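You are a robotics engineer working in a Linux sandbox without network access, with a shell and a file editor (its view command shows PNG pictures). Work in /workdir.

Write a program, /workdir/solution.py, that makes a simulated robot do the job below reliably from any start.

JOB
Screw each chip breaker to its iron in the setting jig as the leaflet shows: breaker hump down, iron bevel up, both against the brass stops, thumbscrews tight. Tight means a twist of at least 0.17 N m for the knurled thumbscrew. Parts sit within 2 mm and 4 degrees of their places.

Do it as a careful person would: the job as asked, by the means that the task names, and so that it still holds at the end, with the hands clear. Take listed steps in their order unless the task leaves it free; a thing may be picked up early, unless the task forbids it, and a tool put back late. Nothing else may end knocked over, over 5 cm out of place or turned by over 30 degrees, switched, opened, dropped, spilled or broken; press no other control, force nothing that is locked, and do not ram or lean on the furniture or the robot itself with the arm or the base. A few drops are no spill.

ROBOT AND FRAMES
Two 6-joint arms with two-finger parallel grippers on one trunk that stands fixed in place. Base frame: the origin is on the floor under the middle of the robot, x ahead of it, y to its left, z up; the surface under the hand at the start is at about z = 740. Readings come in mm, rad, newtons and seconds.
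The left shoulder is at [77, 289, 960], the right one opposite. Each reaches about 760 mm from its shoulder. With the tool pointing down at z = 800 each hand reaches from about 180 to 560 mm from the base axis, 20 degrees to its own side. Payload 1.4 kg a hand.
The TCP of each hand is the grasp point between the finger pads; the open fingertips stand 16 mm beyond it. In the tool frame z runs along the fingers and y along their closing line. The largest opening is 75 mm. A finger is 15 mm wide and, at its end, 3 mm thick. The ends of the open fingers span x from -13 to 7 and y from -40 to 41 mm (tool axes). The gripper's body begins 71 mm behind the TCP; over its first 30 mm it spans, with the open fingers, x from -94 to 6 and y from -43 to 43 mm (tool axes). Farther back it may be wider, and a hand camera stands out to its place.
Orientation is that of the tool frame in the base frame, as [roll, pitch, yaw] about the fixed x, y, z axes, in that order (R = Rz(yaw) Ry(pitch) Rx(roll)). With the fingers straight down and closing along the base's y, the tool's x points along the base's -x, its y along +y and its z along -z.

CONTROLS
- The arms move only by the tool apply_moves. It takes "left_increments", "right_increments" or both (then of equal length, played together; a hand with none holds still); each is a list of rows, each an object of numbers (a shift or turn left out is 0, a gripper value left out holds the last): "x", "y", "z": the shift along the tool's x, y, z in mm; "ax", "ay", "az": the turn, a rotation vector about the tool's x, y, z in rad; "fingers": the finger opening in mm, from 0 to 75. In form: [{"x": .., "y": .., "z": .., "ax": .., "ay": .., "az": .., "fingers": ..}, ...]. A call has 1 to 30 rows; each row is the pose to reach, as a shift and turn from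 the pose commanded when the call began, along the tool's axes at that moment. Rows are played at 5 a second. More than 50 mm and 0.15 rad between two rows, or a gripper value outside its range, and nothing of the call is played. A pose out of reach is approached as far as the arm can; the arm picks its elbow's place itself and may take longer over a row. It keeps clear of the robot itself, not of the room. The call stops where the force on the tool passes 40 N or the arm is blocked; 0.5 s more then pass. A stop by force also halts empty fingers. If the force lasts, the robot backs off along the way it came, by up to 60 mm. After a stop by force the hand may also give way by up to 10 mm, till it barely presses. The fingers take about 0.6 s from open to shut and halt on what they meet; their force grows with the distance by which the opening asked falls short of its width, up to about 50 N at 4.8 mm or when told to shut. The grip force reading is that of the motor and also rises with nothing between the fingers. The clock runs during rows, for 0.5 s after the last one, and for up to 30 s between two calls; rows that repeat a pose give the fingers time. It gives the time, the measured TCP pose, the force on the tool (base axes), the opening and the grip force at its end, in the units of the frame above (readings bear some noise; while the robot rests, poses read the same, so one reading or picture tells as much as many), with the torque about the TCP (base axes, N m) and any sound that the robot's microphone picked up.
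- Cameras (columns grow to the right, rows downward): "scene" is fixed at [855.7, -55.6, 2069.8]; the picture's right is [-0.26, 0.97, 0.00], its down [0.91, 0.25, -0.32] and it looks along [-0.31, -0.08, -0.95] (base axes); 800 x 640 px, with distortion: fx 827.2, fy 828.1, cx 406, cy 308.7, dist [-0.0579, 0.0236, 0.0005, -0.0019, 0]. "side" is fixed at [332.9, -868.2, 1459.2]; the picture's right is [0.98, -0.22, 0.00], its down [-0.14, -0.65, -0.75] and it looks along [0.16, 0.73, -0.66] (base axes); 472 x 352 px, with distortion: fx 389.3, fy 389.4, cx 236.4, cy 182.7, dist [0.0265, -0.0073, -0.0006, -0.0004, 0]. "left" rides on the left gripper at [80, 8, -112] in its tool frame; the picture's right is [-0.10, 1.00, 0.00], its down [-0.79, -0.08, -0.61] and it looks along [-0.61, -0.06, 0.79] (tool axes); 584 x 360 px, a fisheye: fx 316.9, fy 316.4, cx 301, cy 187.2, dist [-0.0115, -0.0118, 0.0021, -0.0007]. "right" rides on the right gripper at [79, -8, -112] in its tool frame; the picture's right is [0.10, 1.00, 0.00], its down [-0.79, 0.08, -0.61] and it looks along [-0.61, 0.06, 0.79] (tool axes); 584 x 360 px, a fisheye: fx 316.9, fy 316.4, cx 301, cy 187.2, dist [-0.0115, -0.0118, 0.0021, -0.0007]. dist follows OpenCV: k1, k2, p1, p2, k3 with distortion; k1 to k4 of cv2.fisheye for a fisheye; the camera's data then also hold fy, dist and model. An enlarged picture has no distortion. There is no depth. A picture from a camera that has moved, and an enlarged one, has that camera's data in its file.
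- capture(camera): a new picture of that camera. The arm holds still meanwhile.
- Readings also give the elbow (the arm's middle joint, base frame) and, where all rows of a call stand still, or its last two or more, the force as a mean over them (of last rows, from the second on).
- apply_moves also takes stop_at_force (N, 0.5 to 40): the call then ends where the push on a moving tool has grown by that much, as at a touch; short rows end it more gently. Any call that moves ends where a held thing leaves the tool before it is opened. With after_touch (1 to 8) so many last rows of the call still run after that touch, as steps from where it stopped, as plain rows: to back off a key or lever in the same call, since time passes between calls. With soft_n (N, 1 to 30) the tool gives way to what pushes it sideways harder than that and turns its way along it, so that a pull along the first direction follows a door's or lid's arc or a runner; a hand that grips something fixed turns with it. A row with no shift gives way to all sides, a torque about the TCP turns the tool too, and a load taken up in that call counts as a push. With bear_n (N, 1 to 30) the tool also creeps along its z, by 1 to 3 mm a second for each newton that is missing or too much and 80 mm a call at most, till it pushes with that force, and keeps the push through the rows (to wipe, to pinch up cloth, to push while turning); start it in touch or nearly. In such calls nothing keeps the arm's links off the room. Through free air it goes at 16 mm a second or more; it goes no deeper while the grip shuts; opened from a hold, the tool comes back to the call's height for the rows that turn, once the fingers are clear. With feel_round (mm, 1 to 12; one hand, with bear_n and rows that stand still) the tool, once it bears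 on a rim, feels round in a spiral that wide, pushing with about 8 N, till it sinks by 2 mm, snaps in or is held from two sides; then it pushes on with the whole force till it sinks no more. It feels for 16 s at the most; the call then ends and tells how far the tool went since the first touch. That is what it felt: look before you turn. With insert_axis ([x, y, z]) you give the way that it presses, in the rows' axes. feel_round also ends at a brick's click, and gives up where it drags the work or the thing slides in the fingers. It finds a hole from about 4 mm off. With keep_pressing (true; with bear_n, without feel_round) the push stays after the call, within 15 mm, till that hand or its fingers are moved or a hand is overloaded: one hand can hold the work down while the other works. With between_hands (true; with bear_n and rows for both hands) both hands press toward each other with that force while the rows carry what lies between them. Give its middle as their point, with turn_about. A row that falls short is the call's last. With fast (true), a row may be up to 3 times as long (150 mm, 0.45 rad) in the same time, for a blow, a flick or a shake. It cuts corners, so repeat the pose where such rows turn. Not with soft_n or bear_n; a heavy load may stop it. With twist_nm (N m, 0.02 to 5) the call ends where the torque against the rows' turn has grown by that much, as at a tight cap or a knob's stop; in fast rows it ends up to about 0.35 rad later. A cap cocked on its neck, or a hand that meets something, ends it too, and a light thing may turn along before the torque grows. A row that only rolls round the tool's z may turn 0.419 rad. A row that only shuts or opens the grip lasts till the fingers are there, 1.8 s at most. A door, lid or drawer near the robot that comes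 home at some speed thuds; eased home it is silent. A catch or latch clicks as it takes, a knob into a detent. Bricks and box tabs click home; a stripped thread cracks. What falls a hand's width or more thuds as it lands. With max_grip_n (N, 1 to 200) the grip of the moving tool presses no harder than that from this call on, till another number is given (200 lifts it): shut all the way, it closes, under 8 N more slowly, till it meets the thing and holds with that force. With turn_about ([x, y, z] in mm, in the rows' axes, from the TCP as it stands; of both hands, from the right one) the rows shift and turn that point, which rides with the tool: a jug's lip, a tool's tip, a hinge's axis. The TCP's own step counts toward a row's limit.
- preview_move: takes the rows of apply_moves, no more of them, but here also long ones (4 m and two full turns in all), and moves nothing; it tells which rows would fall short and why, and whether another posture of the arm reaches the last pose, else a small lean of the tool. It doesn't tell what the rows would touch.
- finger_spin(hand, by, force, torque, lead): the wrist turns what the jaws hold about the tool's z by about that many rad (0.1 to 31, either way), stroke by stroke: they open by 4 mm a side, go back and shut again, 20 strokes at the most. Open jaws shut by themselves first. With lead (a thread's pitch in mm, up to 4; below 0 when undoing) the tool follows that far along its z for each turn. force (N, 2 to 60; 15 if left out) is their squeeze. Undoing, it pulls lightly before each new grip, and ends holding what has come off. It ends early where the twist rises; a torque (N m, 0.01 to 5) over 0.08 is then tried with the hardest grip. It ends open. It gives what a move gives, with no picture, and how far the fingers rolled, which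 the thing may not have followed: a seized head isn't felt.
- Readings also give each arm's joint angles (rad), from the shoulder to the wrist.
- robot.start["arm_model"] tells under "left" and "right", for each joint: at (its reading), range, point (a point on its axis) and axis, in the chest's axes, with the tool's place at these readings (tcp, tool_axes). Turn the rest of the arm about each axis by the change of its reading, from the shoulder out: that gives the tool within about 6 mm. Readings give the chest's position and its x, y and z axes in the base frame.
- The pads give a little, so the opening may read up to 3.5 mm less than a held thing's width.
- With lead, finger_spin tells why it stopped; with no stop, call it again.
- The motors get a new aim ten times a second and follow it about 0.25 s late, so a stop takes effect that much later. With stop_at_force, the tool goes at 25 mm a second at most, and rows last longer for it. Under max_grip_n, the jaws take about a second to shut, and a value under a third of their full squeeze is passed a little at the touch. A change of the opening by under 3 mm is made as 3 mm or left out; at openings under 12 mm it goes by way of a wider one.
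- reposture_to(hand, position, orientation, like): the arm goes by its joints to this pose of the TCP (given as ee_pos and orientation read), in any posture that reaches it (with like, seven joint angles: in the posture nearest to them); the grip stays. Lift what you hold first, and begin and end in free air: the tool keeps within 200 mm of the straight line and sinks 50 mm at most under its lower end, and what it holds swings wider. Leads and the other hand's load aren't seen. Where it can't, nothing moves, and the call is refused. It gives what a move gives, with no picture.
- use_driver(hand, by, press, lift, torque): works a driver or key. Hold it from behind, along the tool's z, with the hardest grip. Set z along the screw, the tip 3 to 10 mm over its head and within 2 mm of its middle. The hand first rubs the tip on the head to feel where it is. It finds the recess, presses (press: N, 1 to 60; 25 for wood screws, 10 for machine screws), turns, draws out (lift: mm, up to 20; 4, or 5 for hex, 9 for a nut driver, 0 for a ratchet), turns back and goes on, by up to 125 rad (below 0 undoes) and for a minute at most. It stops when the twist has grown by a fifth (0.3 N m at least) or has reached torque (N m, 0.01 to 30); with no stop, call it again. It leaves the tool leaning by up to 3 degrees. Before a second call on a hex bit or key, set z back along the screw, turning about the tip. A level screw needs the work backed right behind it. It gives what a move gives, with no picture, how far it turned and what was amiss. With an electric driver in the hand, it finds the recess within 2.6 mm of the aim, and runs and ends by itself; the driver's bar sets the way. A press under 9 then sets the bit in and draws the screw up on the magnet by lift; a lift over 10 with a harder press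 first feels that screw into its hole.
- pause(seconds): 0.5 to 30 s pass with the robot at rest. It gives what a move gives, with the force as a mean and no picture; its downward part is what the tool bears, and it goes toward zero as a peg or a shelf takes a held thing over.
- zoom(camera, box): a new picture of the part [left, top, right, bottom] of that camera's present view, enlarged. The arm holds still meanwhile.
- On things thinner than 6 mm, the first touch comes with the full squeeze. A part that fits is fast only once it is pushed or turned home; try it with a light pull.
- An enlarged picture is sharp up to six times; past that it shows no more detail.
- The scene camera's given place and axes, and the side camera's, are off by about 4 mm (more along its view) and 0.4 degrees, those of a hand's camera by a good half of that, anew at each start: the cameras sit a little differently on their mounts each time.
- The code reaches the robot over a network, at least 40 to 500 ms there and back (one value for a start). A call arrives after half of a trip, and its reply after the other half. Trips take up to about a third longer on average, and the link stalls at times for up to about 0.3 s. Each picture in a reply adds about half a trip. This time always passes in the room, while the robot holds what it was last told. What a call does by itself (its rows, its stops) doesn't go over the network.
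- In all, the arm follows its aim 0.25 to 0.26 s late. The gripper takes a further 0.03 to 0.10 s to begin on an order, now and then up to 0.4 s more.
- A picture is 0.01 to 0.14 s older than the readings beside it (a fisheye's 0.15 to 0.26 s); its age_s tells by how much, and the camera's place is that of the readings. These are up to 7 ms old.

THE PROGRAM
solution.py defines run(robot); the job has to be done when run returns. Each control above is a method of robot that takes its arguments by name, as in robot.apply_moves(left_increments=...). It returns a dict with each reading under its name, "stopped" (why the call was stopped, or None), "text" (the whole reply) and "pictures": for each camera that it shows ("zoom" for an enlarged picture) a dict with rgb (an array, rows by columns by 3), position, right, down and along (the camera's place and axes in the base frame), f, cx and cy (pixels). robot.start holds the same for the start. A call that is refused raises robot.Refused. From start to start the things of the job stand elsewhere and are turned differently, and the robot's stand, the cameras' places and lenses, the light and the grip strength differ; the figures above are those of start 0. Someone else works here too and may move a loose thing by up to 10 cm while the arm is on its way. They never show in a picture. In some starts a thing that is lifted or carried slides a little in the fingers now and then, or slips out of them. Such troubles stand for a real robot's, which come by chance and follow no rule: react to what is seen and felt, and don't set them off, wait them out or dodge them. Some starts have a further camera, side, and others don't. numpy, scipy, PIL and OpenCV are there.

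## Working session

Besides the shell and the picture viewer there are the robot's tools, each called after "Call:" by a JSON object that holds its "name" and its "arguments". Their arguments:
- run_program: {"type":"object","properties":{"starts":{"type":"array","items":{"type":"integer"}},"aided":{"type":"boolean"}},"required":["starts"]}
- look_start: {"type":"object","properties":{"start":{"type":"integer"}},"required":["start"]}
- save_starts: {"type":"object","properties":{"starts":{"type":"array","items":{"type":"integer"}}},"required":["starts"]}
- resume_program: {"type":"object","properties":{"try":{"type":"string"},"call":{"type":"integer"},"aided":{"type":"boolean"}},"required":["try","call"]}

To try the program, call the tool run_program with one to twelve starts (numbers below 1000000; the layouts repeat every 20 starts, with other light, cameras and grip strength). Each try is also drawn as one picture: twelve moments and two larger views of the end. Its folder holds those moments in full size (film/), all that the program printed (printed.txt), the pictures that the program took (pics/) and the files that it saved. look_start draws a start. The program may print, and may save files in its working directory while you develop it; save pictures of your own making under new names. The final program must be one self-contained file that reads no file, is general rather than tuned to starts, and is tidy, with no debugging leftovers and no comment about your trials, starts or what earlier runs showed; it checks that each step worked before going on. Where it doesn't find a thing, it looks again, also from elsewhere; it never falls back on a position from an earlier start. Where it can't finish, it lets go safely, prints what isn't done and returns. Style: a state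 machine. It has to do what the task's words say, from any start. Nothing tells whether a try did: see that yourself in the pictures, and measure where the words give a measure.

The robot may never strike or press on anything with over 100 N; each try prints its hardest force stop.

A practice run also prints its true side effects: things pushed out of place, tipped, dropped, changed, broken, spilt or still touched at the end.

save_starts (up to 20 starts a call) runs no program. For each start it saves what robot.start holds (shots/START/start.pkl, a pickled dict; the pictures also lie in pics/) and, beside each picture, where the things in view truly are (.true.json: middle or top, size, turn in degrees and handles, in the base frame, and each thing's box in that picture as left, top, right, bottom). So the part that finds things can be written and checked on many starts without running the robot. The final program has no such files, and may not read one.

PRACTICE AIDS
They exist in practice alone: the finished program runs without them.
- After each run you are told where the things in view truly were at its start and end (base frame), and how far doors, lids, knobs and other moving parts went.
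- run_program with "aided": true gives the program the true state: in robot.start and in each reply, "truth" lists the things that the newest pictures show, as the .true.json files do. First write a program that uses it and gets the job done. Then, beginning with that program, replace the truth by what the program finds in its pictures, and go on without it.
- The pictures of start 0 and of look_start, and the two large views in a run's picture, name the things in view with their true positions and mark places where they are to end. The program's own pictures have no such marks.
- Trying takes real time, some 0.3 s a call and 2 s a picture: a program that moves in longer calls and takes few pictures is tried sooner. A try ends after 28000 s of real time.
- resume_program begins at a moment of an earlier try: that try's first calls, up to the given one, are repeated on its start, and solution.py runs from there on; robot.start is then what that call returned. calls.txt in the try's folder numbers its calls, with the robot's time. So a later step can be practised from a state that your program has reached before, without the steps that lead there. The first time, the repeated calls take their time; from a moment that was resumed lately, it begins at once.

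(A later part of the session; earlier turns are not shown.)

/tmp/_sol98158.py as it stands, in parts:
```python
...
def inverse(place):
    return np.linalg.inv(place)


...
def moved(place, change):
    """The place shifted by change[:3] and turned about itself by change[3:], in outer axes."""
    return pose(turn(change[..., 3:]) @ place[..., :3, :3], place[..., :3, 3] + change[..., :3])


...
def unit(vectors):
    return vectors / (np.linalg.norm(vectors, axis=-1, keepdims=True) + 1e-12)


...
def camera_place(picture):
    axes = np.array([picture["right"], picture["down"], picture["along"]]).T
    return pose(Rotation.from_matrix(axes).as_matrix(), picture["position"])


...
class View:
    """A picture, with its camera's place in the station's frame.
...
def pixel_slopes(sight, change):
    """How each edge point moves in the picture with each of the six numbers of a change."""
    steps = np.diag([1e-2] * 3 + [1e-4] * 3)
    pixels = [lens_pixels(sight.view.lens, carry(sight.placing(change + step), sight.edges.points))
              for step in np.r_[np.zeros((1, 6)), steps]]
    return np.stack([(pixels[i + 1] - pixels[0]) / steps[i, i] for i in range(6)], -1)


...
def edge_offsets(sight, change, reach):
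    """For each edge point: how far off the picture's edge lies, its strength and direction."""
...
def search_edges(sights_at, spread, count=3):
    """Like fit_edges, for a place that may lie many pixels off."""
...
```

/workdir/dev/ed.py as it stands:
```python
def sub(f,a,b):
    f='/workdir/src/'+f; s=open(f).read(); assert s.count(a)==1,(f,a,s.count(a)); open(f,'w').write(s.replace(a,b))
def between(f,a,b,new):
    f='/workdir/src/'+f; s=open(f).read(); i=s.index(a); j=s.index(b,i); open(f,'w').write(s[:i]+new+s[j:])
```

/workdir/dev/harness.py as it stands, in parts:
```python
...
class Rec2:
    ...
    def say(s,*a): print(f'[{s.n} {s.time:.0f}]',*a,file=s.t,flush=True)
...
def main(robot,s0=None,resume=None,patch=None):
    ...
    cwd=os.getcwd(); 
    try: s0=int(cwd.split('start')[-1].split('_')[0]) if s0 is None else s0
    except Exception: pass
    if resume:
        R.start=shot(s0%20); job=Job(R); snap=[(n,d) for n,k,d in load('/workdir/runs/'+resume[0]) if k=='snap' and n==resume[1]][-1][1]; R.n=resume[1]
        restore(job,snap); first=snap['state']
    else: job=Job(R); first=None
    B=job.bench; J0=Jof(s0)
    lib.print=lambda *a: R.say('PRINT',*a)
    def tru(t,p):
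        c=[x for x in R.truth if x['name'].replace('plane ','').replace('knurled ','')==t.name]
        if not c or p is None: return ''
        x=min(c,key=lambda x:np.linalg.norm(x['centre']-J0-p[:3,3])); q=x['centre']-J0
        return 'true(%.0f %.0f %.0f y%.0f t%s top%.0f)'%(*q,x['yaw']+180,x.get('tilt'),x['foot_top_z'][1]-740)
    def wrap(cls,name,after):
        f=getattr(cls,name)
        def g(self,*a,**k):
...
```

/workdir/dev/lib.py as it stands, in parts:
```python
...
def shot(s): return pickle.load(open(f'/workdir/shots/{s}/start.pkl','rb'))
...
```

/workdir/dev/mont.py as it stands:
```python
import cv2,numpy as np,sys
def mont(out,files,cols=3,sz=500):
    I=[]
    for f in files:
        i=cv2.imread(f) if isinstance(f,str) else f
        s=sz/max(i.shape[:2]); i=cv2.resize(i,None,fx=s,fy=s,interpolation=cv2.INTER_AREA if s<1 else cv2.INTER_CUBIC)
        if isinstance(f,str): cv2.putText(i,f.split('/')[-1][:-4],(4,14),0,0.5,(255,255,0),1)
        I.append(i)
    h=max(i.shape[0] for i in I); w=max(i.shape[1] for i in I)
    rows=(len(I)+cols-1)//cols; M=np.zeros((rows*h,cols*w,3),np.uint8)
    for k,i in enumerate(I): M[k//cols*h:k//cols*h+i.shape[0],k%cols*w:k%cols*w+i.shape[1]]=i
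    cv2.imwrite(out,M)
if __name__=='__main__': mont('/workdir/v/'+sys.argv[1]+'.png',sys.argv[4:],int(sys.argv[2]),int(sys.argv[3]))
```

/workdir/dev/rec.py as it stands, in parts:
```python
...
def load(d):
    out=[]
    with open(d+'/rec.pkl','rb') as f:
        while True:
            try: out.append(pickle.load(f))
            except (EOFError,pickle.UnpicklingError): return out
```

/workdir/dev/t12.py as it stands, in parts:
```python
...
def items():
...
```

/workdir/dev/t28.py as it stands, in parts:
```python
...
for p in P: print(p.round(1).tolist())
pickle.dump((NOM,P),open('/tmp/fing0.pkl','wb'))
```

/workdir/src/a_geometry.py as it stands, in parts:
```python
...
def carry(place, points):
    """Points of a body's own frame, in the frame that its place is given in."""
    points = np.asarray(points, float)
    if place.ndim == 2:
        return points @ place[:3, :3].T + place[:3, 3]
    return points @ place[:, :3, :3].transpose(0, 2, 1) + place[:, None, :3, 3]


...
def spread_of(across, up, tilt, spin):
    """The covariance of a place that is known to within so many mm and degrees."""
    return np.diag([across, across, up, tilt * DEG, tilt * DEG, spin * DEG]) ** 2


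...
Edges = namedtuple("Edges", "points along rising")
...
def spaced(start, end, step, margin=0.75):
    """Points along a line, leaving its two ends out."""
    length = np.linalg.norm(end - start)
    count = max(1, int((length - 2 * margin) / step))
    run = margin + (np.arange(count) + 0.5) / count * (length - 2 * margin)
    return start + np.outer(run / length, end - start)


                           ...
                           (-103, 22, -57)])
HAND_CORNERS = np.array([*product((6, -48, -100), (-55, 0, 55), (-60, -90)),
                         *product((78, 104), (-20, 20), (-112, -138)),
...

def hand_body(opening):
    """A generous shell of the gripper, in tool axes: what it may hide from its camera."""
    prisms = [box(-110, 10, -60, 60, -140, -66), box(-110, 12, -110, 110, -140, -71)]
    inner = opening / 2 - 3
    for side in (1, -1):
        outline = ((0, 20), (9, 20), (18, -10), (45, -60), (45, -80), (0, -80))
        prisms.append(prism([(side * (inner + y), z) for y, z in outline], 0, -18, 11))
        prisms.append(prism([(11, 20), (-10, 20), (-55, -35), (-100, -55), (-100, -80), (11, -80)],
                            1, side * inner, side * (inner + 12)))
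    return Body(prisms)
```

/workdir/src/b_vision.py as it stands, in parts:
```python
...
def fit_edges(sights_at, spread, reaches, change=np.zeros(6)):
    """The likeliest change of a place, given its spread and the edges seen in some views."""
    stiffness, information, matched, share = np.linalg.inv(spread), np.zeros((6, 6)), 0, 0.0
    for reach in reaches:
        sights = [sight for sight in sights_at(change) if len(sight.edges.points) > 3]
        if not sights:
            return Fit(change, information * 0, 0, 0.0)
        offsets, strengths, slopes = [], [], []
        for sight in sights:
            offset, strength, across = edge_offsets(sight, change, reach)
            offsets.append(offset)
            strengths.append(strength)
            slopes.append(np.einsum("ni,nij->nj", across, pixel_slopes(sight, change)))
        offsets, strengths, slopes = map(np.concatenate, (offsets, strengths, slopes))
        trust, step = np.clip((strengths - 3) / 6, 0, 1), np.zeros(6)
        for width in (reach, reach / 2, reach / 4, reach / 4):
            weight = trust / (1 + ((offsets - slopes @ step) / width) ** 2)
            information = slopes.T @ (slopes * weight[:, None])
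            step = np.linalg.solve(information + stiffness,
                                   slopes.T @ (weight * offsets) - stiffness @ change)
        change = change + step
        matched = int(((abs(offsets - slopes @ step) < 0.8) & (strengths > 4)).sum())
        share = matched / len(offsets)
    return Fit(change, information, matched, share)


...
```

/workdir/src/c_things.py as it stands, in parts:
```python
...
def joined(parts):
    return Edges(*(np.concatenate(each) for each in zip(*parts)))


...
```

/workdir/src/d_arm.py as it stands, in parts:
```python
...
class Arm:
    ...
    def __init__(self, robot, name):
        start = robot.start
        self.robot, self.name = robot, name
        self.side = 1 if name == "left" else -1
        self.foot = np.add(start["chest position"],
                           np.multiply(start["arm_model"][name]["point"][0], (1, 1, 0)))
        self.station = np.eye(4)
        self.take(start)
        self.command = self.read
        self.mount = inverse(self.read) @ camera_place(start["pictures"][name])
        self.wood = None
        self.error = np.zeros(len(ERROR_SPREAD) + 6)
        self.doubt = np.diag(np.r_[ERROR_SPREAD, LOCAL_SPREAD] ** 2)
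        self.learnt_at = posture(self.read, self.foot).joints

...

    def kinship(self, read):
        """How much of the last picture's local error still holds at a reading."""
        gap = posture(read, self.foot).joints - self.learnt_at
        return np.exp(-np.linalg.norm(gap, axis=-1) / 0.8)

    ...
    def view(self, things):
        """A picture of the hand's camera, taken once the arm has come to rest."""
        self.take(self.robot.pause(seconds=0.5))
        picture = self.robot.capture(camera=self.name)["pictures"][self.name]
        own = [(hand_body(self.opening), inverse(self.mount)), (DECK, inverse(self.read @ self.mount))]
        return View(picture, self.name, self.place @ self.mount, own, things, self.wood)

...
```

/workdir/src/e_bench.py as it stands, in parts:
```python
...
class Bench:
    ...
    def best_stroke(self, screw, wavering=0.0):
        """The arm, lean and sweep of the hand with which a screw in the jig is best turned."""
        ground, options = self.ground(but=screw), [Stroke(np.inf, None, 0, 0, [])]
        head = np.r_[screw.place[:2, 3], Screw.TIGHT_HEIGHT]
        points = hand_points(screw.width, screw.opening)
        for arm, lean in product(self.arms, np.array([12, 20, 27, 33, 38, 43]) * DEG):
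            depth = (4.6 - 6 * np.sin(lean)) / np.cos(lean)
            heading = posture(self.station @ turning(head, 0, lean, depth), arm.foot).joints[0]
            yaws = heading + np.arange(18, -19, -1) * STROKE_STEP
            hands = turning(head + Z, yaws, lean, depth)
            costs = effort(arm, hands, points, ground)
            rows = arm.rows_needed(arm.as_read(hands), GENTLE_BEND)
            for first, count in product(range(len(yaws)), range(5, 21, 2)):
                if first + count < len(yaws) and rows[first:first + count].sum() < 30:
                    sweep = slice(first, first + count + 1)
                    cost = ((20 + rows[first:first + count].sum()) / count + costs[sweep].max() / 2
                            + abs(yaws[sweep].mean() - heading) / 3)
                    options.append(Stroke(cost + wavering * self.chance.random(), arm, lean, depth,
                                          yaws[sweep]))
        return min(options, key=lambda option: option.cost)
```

```bash
cd /workdir/dev; cat > t29.py <<'E'
from lib import *
NOM,_=pickle.load(open('/tmp/fing0.pkl','rb'))
pics=[(f's{s}{side}',side,75.,View(shot(s)['pictures'][side],side,NOM[side])) for s in range(20) for side in('left','right')]
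for run in sorted(glob.glob('/workdir/runs/035_*')):
    seen={}
    for n,k,d in load(run):
        if k=='learn':
            o=d['arm']['opening']; side=d['arm']['name']; near=min((30,35,55,60,65,71),key=lambda x:abs(x-o))
            if abs(o-near)<.35 and seen.get((side,near),0)<2:
                seen[side,near]=seen.get((side,near),0)+1
                L=dict(d['view']['lens']); L['rgb']=cv2.imread(f"{run}/im/{L['n']:03d}.png")[...,::-1]
                pics.append((run[-3:]+side,side,float(near),View(L,side,NOM[side])))
out=[]
for key,side,o,v in pics:
    v.rgb=None; v.lens={k:x for k,x in v.lens.items() if k!='rgb'}; out.append((key,side,o,v))
pickle.dump([(k,s,o,v.lens,np.float16(v.brightness)) for k,s,o,v in out],open('/tmp/fingpics.pkl','wb')); print(len(out))
E
python3 t29.py; cat > t30.py <<'E'
from lib import *
NOM,_=pickle.load(open('/tmp/fing0.pkl','rb')); pics=pickle.load(open('/tmp/fingpics.pkl','rb'))
half=[(-42,0,-45),(-5,0,15),(6,0,15),(7,2.5,12),(7,9,-16),(7,17,-37),(7,24.3,-53),(7,24.3,-67)]
W=np.array([half,half],float); keys=sorted({p[0] for p in pics}); C={k:np.zeros(6) for k in keys}; W0=W.copy()
SEG=[0,1,3,4,5,6]
class Vw: pass
def model(W,o):
    pts=[];al=[];ri=[];w=[]
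    for f,sg in enumerate((1,-1)):
        Q=(W[f]+o/2*Y)*(1,sg,1)
        for i in SEG:
            n=max(int(np.linalg.norm(Q[i+1]-Q[i])/2),4)
            for t in np.linspace(.12,.88,n) if i else np.linspace(0,.95,n):
                pts.append(Q[i]+t*(Q[i+1]-Q[i])); al.append(unit(Q[i+1]-Q[i])); ri.append(Y*sg*(-1 if i<2 else 1)); x=np.zeros((2,len(half))); x[f,i]=1-t; x[f,i+1]=t; w.append(x.ravel())
    return Edges(np.array(pts),np.array(al),np.array(ri)),np.array(w)
SP=np.diag([2.3]*3+[.3*DEG]*3)**2
def sight(side,o,lens,b,E):
    v=Vw(); v.lens=lens; return Sight(v,np.float32(b),E,lambda c:inverse(moved(NOM[side],c)))
done=set()
for it,reach in enumerate((6,6,4,4,3,3,2,2,2,2)):
    N=W.size+6*len(keys); H=np.zeros((N,N)); g=np.zeros(N); res=[]; cache={}
    for key,side,o,lens,b in pics:
        if o not in cache: cache[o]=model(W,o)
        E,w=cache[o]; S=sight(side,o,lens,b,E)
        if it in(0,2) and (key,it) not in done: C[key]=search_edges(lambda c:[S],SP,5).change; done.add((key,it))
        off,st,ac=edge_offsets(S,C[key],reach); J=np.einsum('ni,nij->nj',ac,pixel_slopes(S,C[key]))
        Jv=(-w[:,:,None]*J[:,None,:3]).reshape(len(off),2,-1,3)*np.array([(1,1,1),(1,-1,1)])[:,None]
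        wt=np.clip((st-5)/10,0,1)/(1+(off/(reach/4))**2); i=W.size+6*keys.index(key); idx=np.r_[:W.size,i:i+6]; A=np.c_[Jv.reshape(len(off),-1),J]
        H[np.ix_(idx,idx)]+=A.T@(A*wt[:,None]); g[idx]+=A.T@(wt*off); res.append(off[st>12])
    pr=np.r_[np.full(W.size,1/4**2),np.tile(1/np.diag(SP),len(keys))]; x=np.r_[(W-W0).ravel(),np.concatenate([C[k] for k in keys])]
    d=np.linalg.solve(H+np.diag(pr),g-pr*x); W+=d[:W.size].reshape(W.shape)
    for j,k in enumerate(keys): C[k]=C[k]+d[W.size+6*j:W.size+6*j+6]
    r=np.concatenate(res); print(it,'med %.2f share %.2f'%(np.median(abs(r)),np.mean(abs(r)<.8)))
print(np.c_[W[0],W[1]].round(1))
for s in('left','right'):
    c=np.array([C[k] for k in keys if k.endswith(s)])*(1,1,1,57,57,57); print(s,c.mean(0),c.std(0))
print({k:C[k][:3].round(1).tolist() for k in keys if k[0]!='s' and k.endswith('right')})
pickle.dump((W,C),open('/tmp/fing1.pkl','wb'))
E
time python3 t30.py
```

```text
185
0 med 0.50 share 0.67
1 med 0.22 share 0.89
2 med 0.20 share 0.90
3 med 0.17 share 0.91
4 med 0.16 share 0.93
5 med 0.15 share 0.93
6 med 0.15 share 0.95
7 med 0.14 share 0.96
8 med 0.14 share 0.96
9 med 0.14 share 0.96
[[-51.6   1.8 -36.3 -51.6   2.8 -36.5]
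 [ -7.5  -0.8  13.   -8.1   0.3  13.1]
 [  4.8  -0.1  18.    5.    0.9  17.8]
 [  6.6   3.   12.1   6.5   4.1  12.3]
 [  6.6   7.1 -11.    6.3   8.2 -10.5]
 [  6.3  22.3 -46.6   6.3  22.7 -45.3]
 [  9.5  22.4 -56.4   6.5  24.1 -50.4]
 [  4.7  24.4 -65.8   3.4  26.1 -66. ]]
left [ 0.06  0.34 -0.3   0.1  -0.02 -0.01] [1.96 1.45 2.66 0.1  0.1  0.1 ]
right [ 0.32 -0.24  0.15 -0.1   0.03 -0.01] [2.16 1.25 2.44 0.15 0.1  0.1 ]
{'102right': [2.1, -0.1, 0.5], '104right': [-1.1, -0.5, 0.3], '105right': [0.7, -0.1, 0.8], '106right': [0.2, 0.9, -3.5], '108right': [0.9, 0.0, 0.3], '109right': [-0.7, -1.2, 0.9], '110right': [-0.6, 1.2, 3.2], '111right': [-2.4, -1.6, 1.3], '113right': [-0.2, 1.6, 2.2], '114right': [-6.4, 1.1, 7.7]}
real	0m7.225s
user	0m11.799s
sys	0m0.142s
```

```bash
cd /workdir/dev; python3 - <<'E'
s=open('t30.py').read()
s=s.replace("half=[(-42,0,-45),(-5,0,15),(6,0,15),(7,2.5,12),(7,9,-16),(7,17,-37),(7,24.3,-53),(7,24.3,-67)]","half=[(-48,0,-36),(-6,0,16),(6,0,16),(6.5,3,14),(6.5,7.6,-11),(6.5,23,-47),(6.5,24,-66)]")
s=s.replace("SEG=[0,1,3,4,5,6]","SEG=[0,1,3,4,5]")
s=s.replace("d=np.linalg.solve(H+np.diag(pr),g-pr*x);","h=W.size//2; M=np.eye(N)[:,h:]; M[:h,:h]=np.eye(h); d=M@np.linalg.solve(M.T@(H+np.diag(pr))@M,M.T@(g-pr*x));")
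s=s.replace("res.append(off[st>12])","res.append(off[st>12]); per.append((w.argmax(1),off,st))").replace("res=[];","res=[]; per=[];")
s+="""
a,o,t=map(np.concatenate,zip(*per)); print([(i,round(np.median(o[(a==i)&(t>12)]),2),round(np.median(abs(o[(a==i)&(t>12)])),2),round(np.mean(t[a==i]>12),2)) for i in range(2*len(half))])
"""
open('t30.py','w').write(s)
E
python3 t30.py | tail -13 | sed 's/np.float[0-9]*//g'; grep -n "^def spaced" -A8 ../src/a_geometry.py; grep -n "^def joined" -A3 ../src/*.py; grep -n "^def spread_of" -A5 ../src/*.py
```

```text
8 med 0.14 share 0.96
9 med 0.13 share 0.97
[[-49.9   2.2 -34.2 -49.9   2.2 -34.2]
 [ -7.7  -0.2  13.4  -7.7  -0.2  13.4]
 [  5.3   0.4  18.    5.3   0.4  18. ]
 [  6.4   3.2  14.    6.4   3.2  14. ]
 [  6.5   7.6 -10.8   6.5   7.6 -10.8]
 [  6.3  23.7 -49.1   6.3  23.7 -49.1]
 [  3.9  25.3 -65.6   3.9  25.3 -65.6]]
left [-0.1   0.46 -0.22 -0.05  0.01 -0.06] [1.97 1.47 2.66 0.1  0.1  0.1 ]
right [ 0.26  0.16  0.23 -0.15 -0.   -0.01] [2.15 1.27 2.44 0.15 0.09 0.1 ]
{'102right': [2.1, 0.4, 0.6], '104right': [-1.0, 0.0, 0.4], '105right': [0.7, 0.4, 0.9], '106right': [0.2, 1.3, -3.4], '108right': [0.9, 0.5, 0.4], '109right': [-0.7, -0.8, 1.0], '110right': [-0.6, 1.7, 3.3], '111right': [-2.4, -1.2, 1.4], '113right': [-0.2, 2.1, 2.3], '114right': [-6.5, 1.6, 7.8]}
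[(0, (-0.01), (0.13), (0.83)), (1, (0.07), (0.25), (0.88)), (2, (-0.03), (0.19), (0.85)), (3, (0.02), (0.09), (0.9)), (4, (0.01), (0.09), (0.93)), (5, (0.01), (0.09), (0.75)), (6, (0.0), (0.15), (0.41)), (7, (-0.06), (0.16), (0.75)), (8, (0.04), (0.23), (0.88)), (9, (0.02), (0.17), (0.73)), (10, (-0.01), (0.09), (0.88)), (11, (-0.02), (0.1), (0.91)), (12, (-0.01), (0.12), (0.87)), (13, (-0.1), (0.24), (0.65))]
135:def spaced(start, end, step, margin=0.75):
136-    """Points along a line, leaving its two ends out."""
137-    length = np.linalg.norm(end - start)
138-    count = max(1, int((length - 2 * margin) / step))
139-    run = margin + (np.arange(count) + 0.5) / count * (length - 2 * margin)
140-    return start + np.outer(run / length, end - start)
141-
142-
143-class Body:
../src/c_things.py:8:def joined(parts):
../src/c_things.py-9-    return Edges(*(np.concatenate(each) for each in zip(*parts)))
../src/c_things.py-10-
../src/c_things.py-11-
../src/a_geometry.py:88:def spread_of(across, up, tilt, spin):
../src/a_geometry.py-89-    """The covariance of a place that is known to within so many mm and degrees."""
../src/a_geometry.py-90-    return np.diag([across, across, up, tilt * DEG, tilt * DEG, spin * DEG]) ** 2
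../src/a_geometry.py-91-
../src/a_geometry.py-92-
../src/a_geometry.py-93-def grid_of(*values):
```

```bash
cd /workdir/dev; sed -n 1,15p ../src/c_things.py; cat > e1.py <<'E'
from ed import *
sub('c_things.py','''def joined(parts):
    return Edges(*(np.concatenate(each) for each in zip(*parts)))


''','')
sub('a_geometry.py','''class Body:''','''def joined(parts):
    return Edges(*(np.concatenate(each) for each in zip(*parts)))


class Body:''')
sub('a_geometry.py','''HAND_CORNERS = ''','''INNER_EDGE = np.array([(-49.9, 2.2, -34.2), (-7.7, -0.2, 13.4), (5.3, 0.4, 18.0)])
OUTER_EDGE = np.array([(6.4, 3.2, 14.0), (6.5, 7.6, -10.8), (6.3, 23.7, -49.1), (3.9, 25.3, -65.6)])
HAND_CORNERS = ''')
sub('a_geometry.py','''def hand_body(opening):''','''def finger_edges(opening):
    """The outlines of the dark fingers as the hand's camera sees them, in tool axes."""
    parts = []
    for side, (line, outward) in product((1, -1), ((INNER_EDGE, -Y), (OUTER_EDGE, Y))):
        corners = (line + opening / 2 * Y) * (1, side, 1)
        for start, end in zip(corners[:-1], corners[1:]):
            points = spaced(start, end, 1.5, 1.5)
            parts.append(Edges(points, unit(end - start) + 0 * points, side * outward + 0 * points))
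    return joined(parts)


def hand_body(opening):''')
E
python3 e1.py; cat > t31.py <<'E'
from lib import *
NOM,_=pickle.load(open('/tmp/fing0.pkl','rb')); pics=pickle.load(open('/tmp/fingpics.pkl','rb')); W,C=pickle.load(open('/tmp/fing1.pkl','rb'))
class Vw: pass
R=[]
for key,side,o,lens,b in pics:
    v=Vw(); v.lens=lens; S=Sight(v,np.float32(b),finger_edges(o),lambda c:inverse(moved(NOM[side],c)))
    f=search_edges(lambda c:[S],spread_of(3,3,.3,.3),5)
    e=carry(moved(NOM[side],f.change)@inverse(moved(NOM[side],C[key])),np.array([0,0,16.]))-(0,0,16)
    R.append((o,f.share,*e,*np.sqrt(np.diag(np.linalg.inv(f.information+np.linalg.inv(spread_of(3,3,.3,.3)))))[:3]))
    if np.linalg.norm(e)>.8 or f.share<.6: print(key,o,'%.2f'%f.share,e)
R=np.array(R)
for o in np.unique(R[:,0]): r=R[R[:,0]==o]; print(o,len(r),'share',np.percentile(r[:,1],(0,10,50)),'mean',r[:,2:5].mean(0),'sd',r[:,2:5].std(0))
E
python3 t31.py
```

```text
# ---------------------------------------------------------------------- plates and screws

Sighting = namedtuple("Sighting", "place rating")
LOOSE = spread_of(1.5, 1.5, 1.5, 1.5)


def joined(parts):
    return Edges(*(np.concatenate(each) for each in zip(*parts)))


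def chosen(edges, keep):
    return Edges(*(each[keep] for each in edges))


102right 35.0 0.79 [-0.62  0.05  1.1 ]
102right 35.0 0.81 [-0.57  0.02  1.05]
104right 30.0 0.89 [-0.41  0.07  0.75]
104right 30.0 0.90 [-0.4   0.07  0.71]
104right 35.0 0.81 [ 0.81 -0.03 -1.15]
104right 35.0 0.88 [ 0.66 -0.04 -1.  ]
105right 35.0 0.85 [-0.54  0.05  0.88]
105right 35.0 0.84 [-0.52  0.06  0.87]
106right 35.0 0.87 [ 0.69 -0.   -1.1 ]
106right 35.0 0.79 [ 0.57  0.02 -0.77]
111right 35.0 0.86 [ 0.6  -0.02 -0.87]
111right 35.0 0.80 [ 0.54  0.02 -0.68]
113left 35.0 0.78 [ 0.6   0.08 -1.06]
113left 35.0 0.73 [ 0.87  0.15 -1.31]
113right 35.0 0.81 [ 0.85 -0.05 -1.37]
114right 35.0 0.74 [ 0.38 -0.02 -0.72]
30.0 14 share [0.83 0.88 0.9 ] mean [-0.09  0.01  0.19] sd [0.18 0.03 0.29]
35.0 28 share [0.73 0.74 0.81] mean [ 0.12  0.02 -0.17] sd [0.46 0.05 0.75]
55.0 26 share [0.71 0.8  0.86] mean [-0.11  0.    0.13] sd [0.14 0.03 0.2 ]
60.0 40 share [0.78 0.83 0.86] mean [ 0.08 -0.   -0.17] sd [0.09 0.03 0.13]
65.0 17 share [0.73 0.74 0.83] mean [-0.11  0.    0.17] sd [0.1  0.03 0.12]
71.0 20 share [0.77 0.82 0.86] mean [ 0.11 -0.02 -0.3 ] sd [0.07 0.03 0.05]
75.0 40 share [0.85 0.86 0.9 ] mean [ 0.01  0.   -0.06] sd [0.02 0.01 0.04]
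```

```bash
cd /workdir/dev; cat > e1.py <<'E'
from ed import *
sub('d_arm.py','''        self.mount = inverse(self.read) @ camera_place(start["pictures"][name])
''','''        self.mount, self.mount_known = inverse(self.read) @ camera_place(start["pictures"][name]), False
        self.find_mount(start["pictures"][name])
''')
sub('d_arm.py','''    def kinship(self, read):''','''    def find_mount(self, picture):
        """Finds how the camera truly sits on the hand, by the outlines of the fingers."""
        view = View(picture, self.name, self.mount)
        sight = Sight(view, view.brightness, finger_edges(self.opening),
                      lambda change: inverse(moved(self.mount, change)))
        fit = search_edges(lambda _: [sight], spread_of(3.5, 3.5, 0.3, 0.3), 5)
        if fit.share > 0.7:
            self.mount, self.mount_known = moved(self.mount, fit.change), True

    def kinship(self, read):''')
sub('d_arm.py','''        own = [(hand_body''','''        if not self.mount_known:
            self.find_mount(picture)
        own = [(hand_body''')
sub('e_bench.py','depth = (4.6 - 6','depth = (4.1 - 6')
s=open('harness.py').read()
s=s.replace("    lib.print=lambda","    for a in B.arms: R.say('MOUNT',a.name,a.mount_known,a.mount[:3,3].round(1))\n    lib.print=lambda")
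open('harness.py','w').write(s)
E
python3 e1.py; python3 mock.py 4 0.01; ./sm m_start4; grep -c CRASH ../runs/m_start4/log.txt; head -3 ../runs/m_start4/log.txt; ./build dev
```

```text
troubles 1 moves 16 seated 6 tight 3 t 1186
m_start4 30:wBr 59:DnBl 73:nBr 102:DmBl 117:mBr 147:mIr 173:mIr 199:DwIr 209:wIr 235:DnIr 246:nIr 273:nIr <283 the held thing left the tool> [283 carry the right arm didn't get there: the held thing left the tool] 285:search 292:nIr 320:Sr 346:T 439:Sr 465:T 581:Sr 607:T END troubles 1 moves 16 tight 3 real 38 cpu 38 t=1186 learnfail 0
0
[0 0] MOUNT left True [  80.4   10.2 -113.4]
[0 0] MOUNT right True [  75.7   -9.5 -108.3]
[0 0] GET_BEARINGS
```

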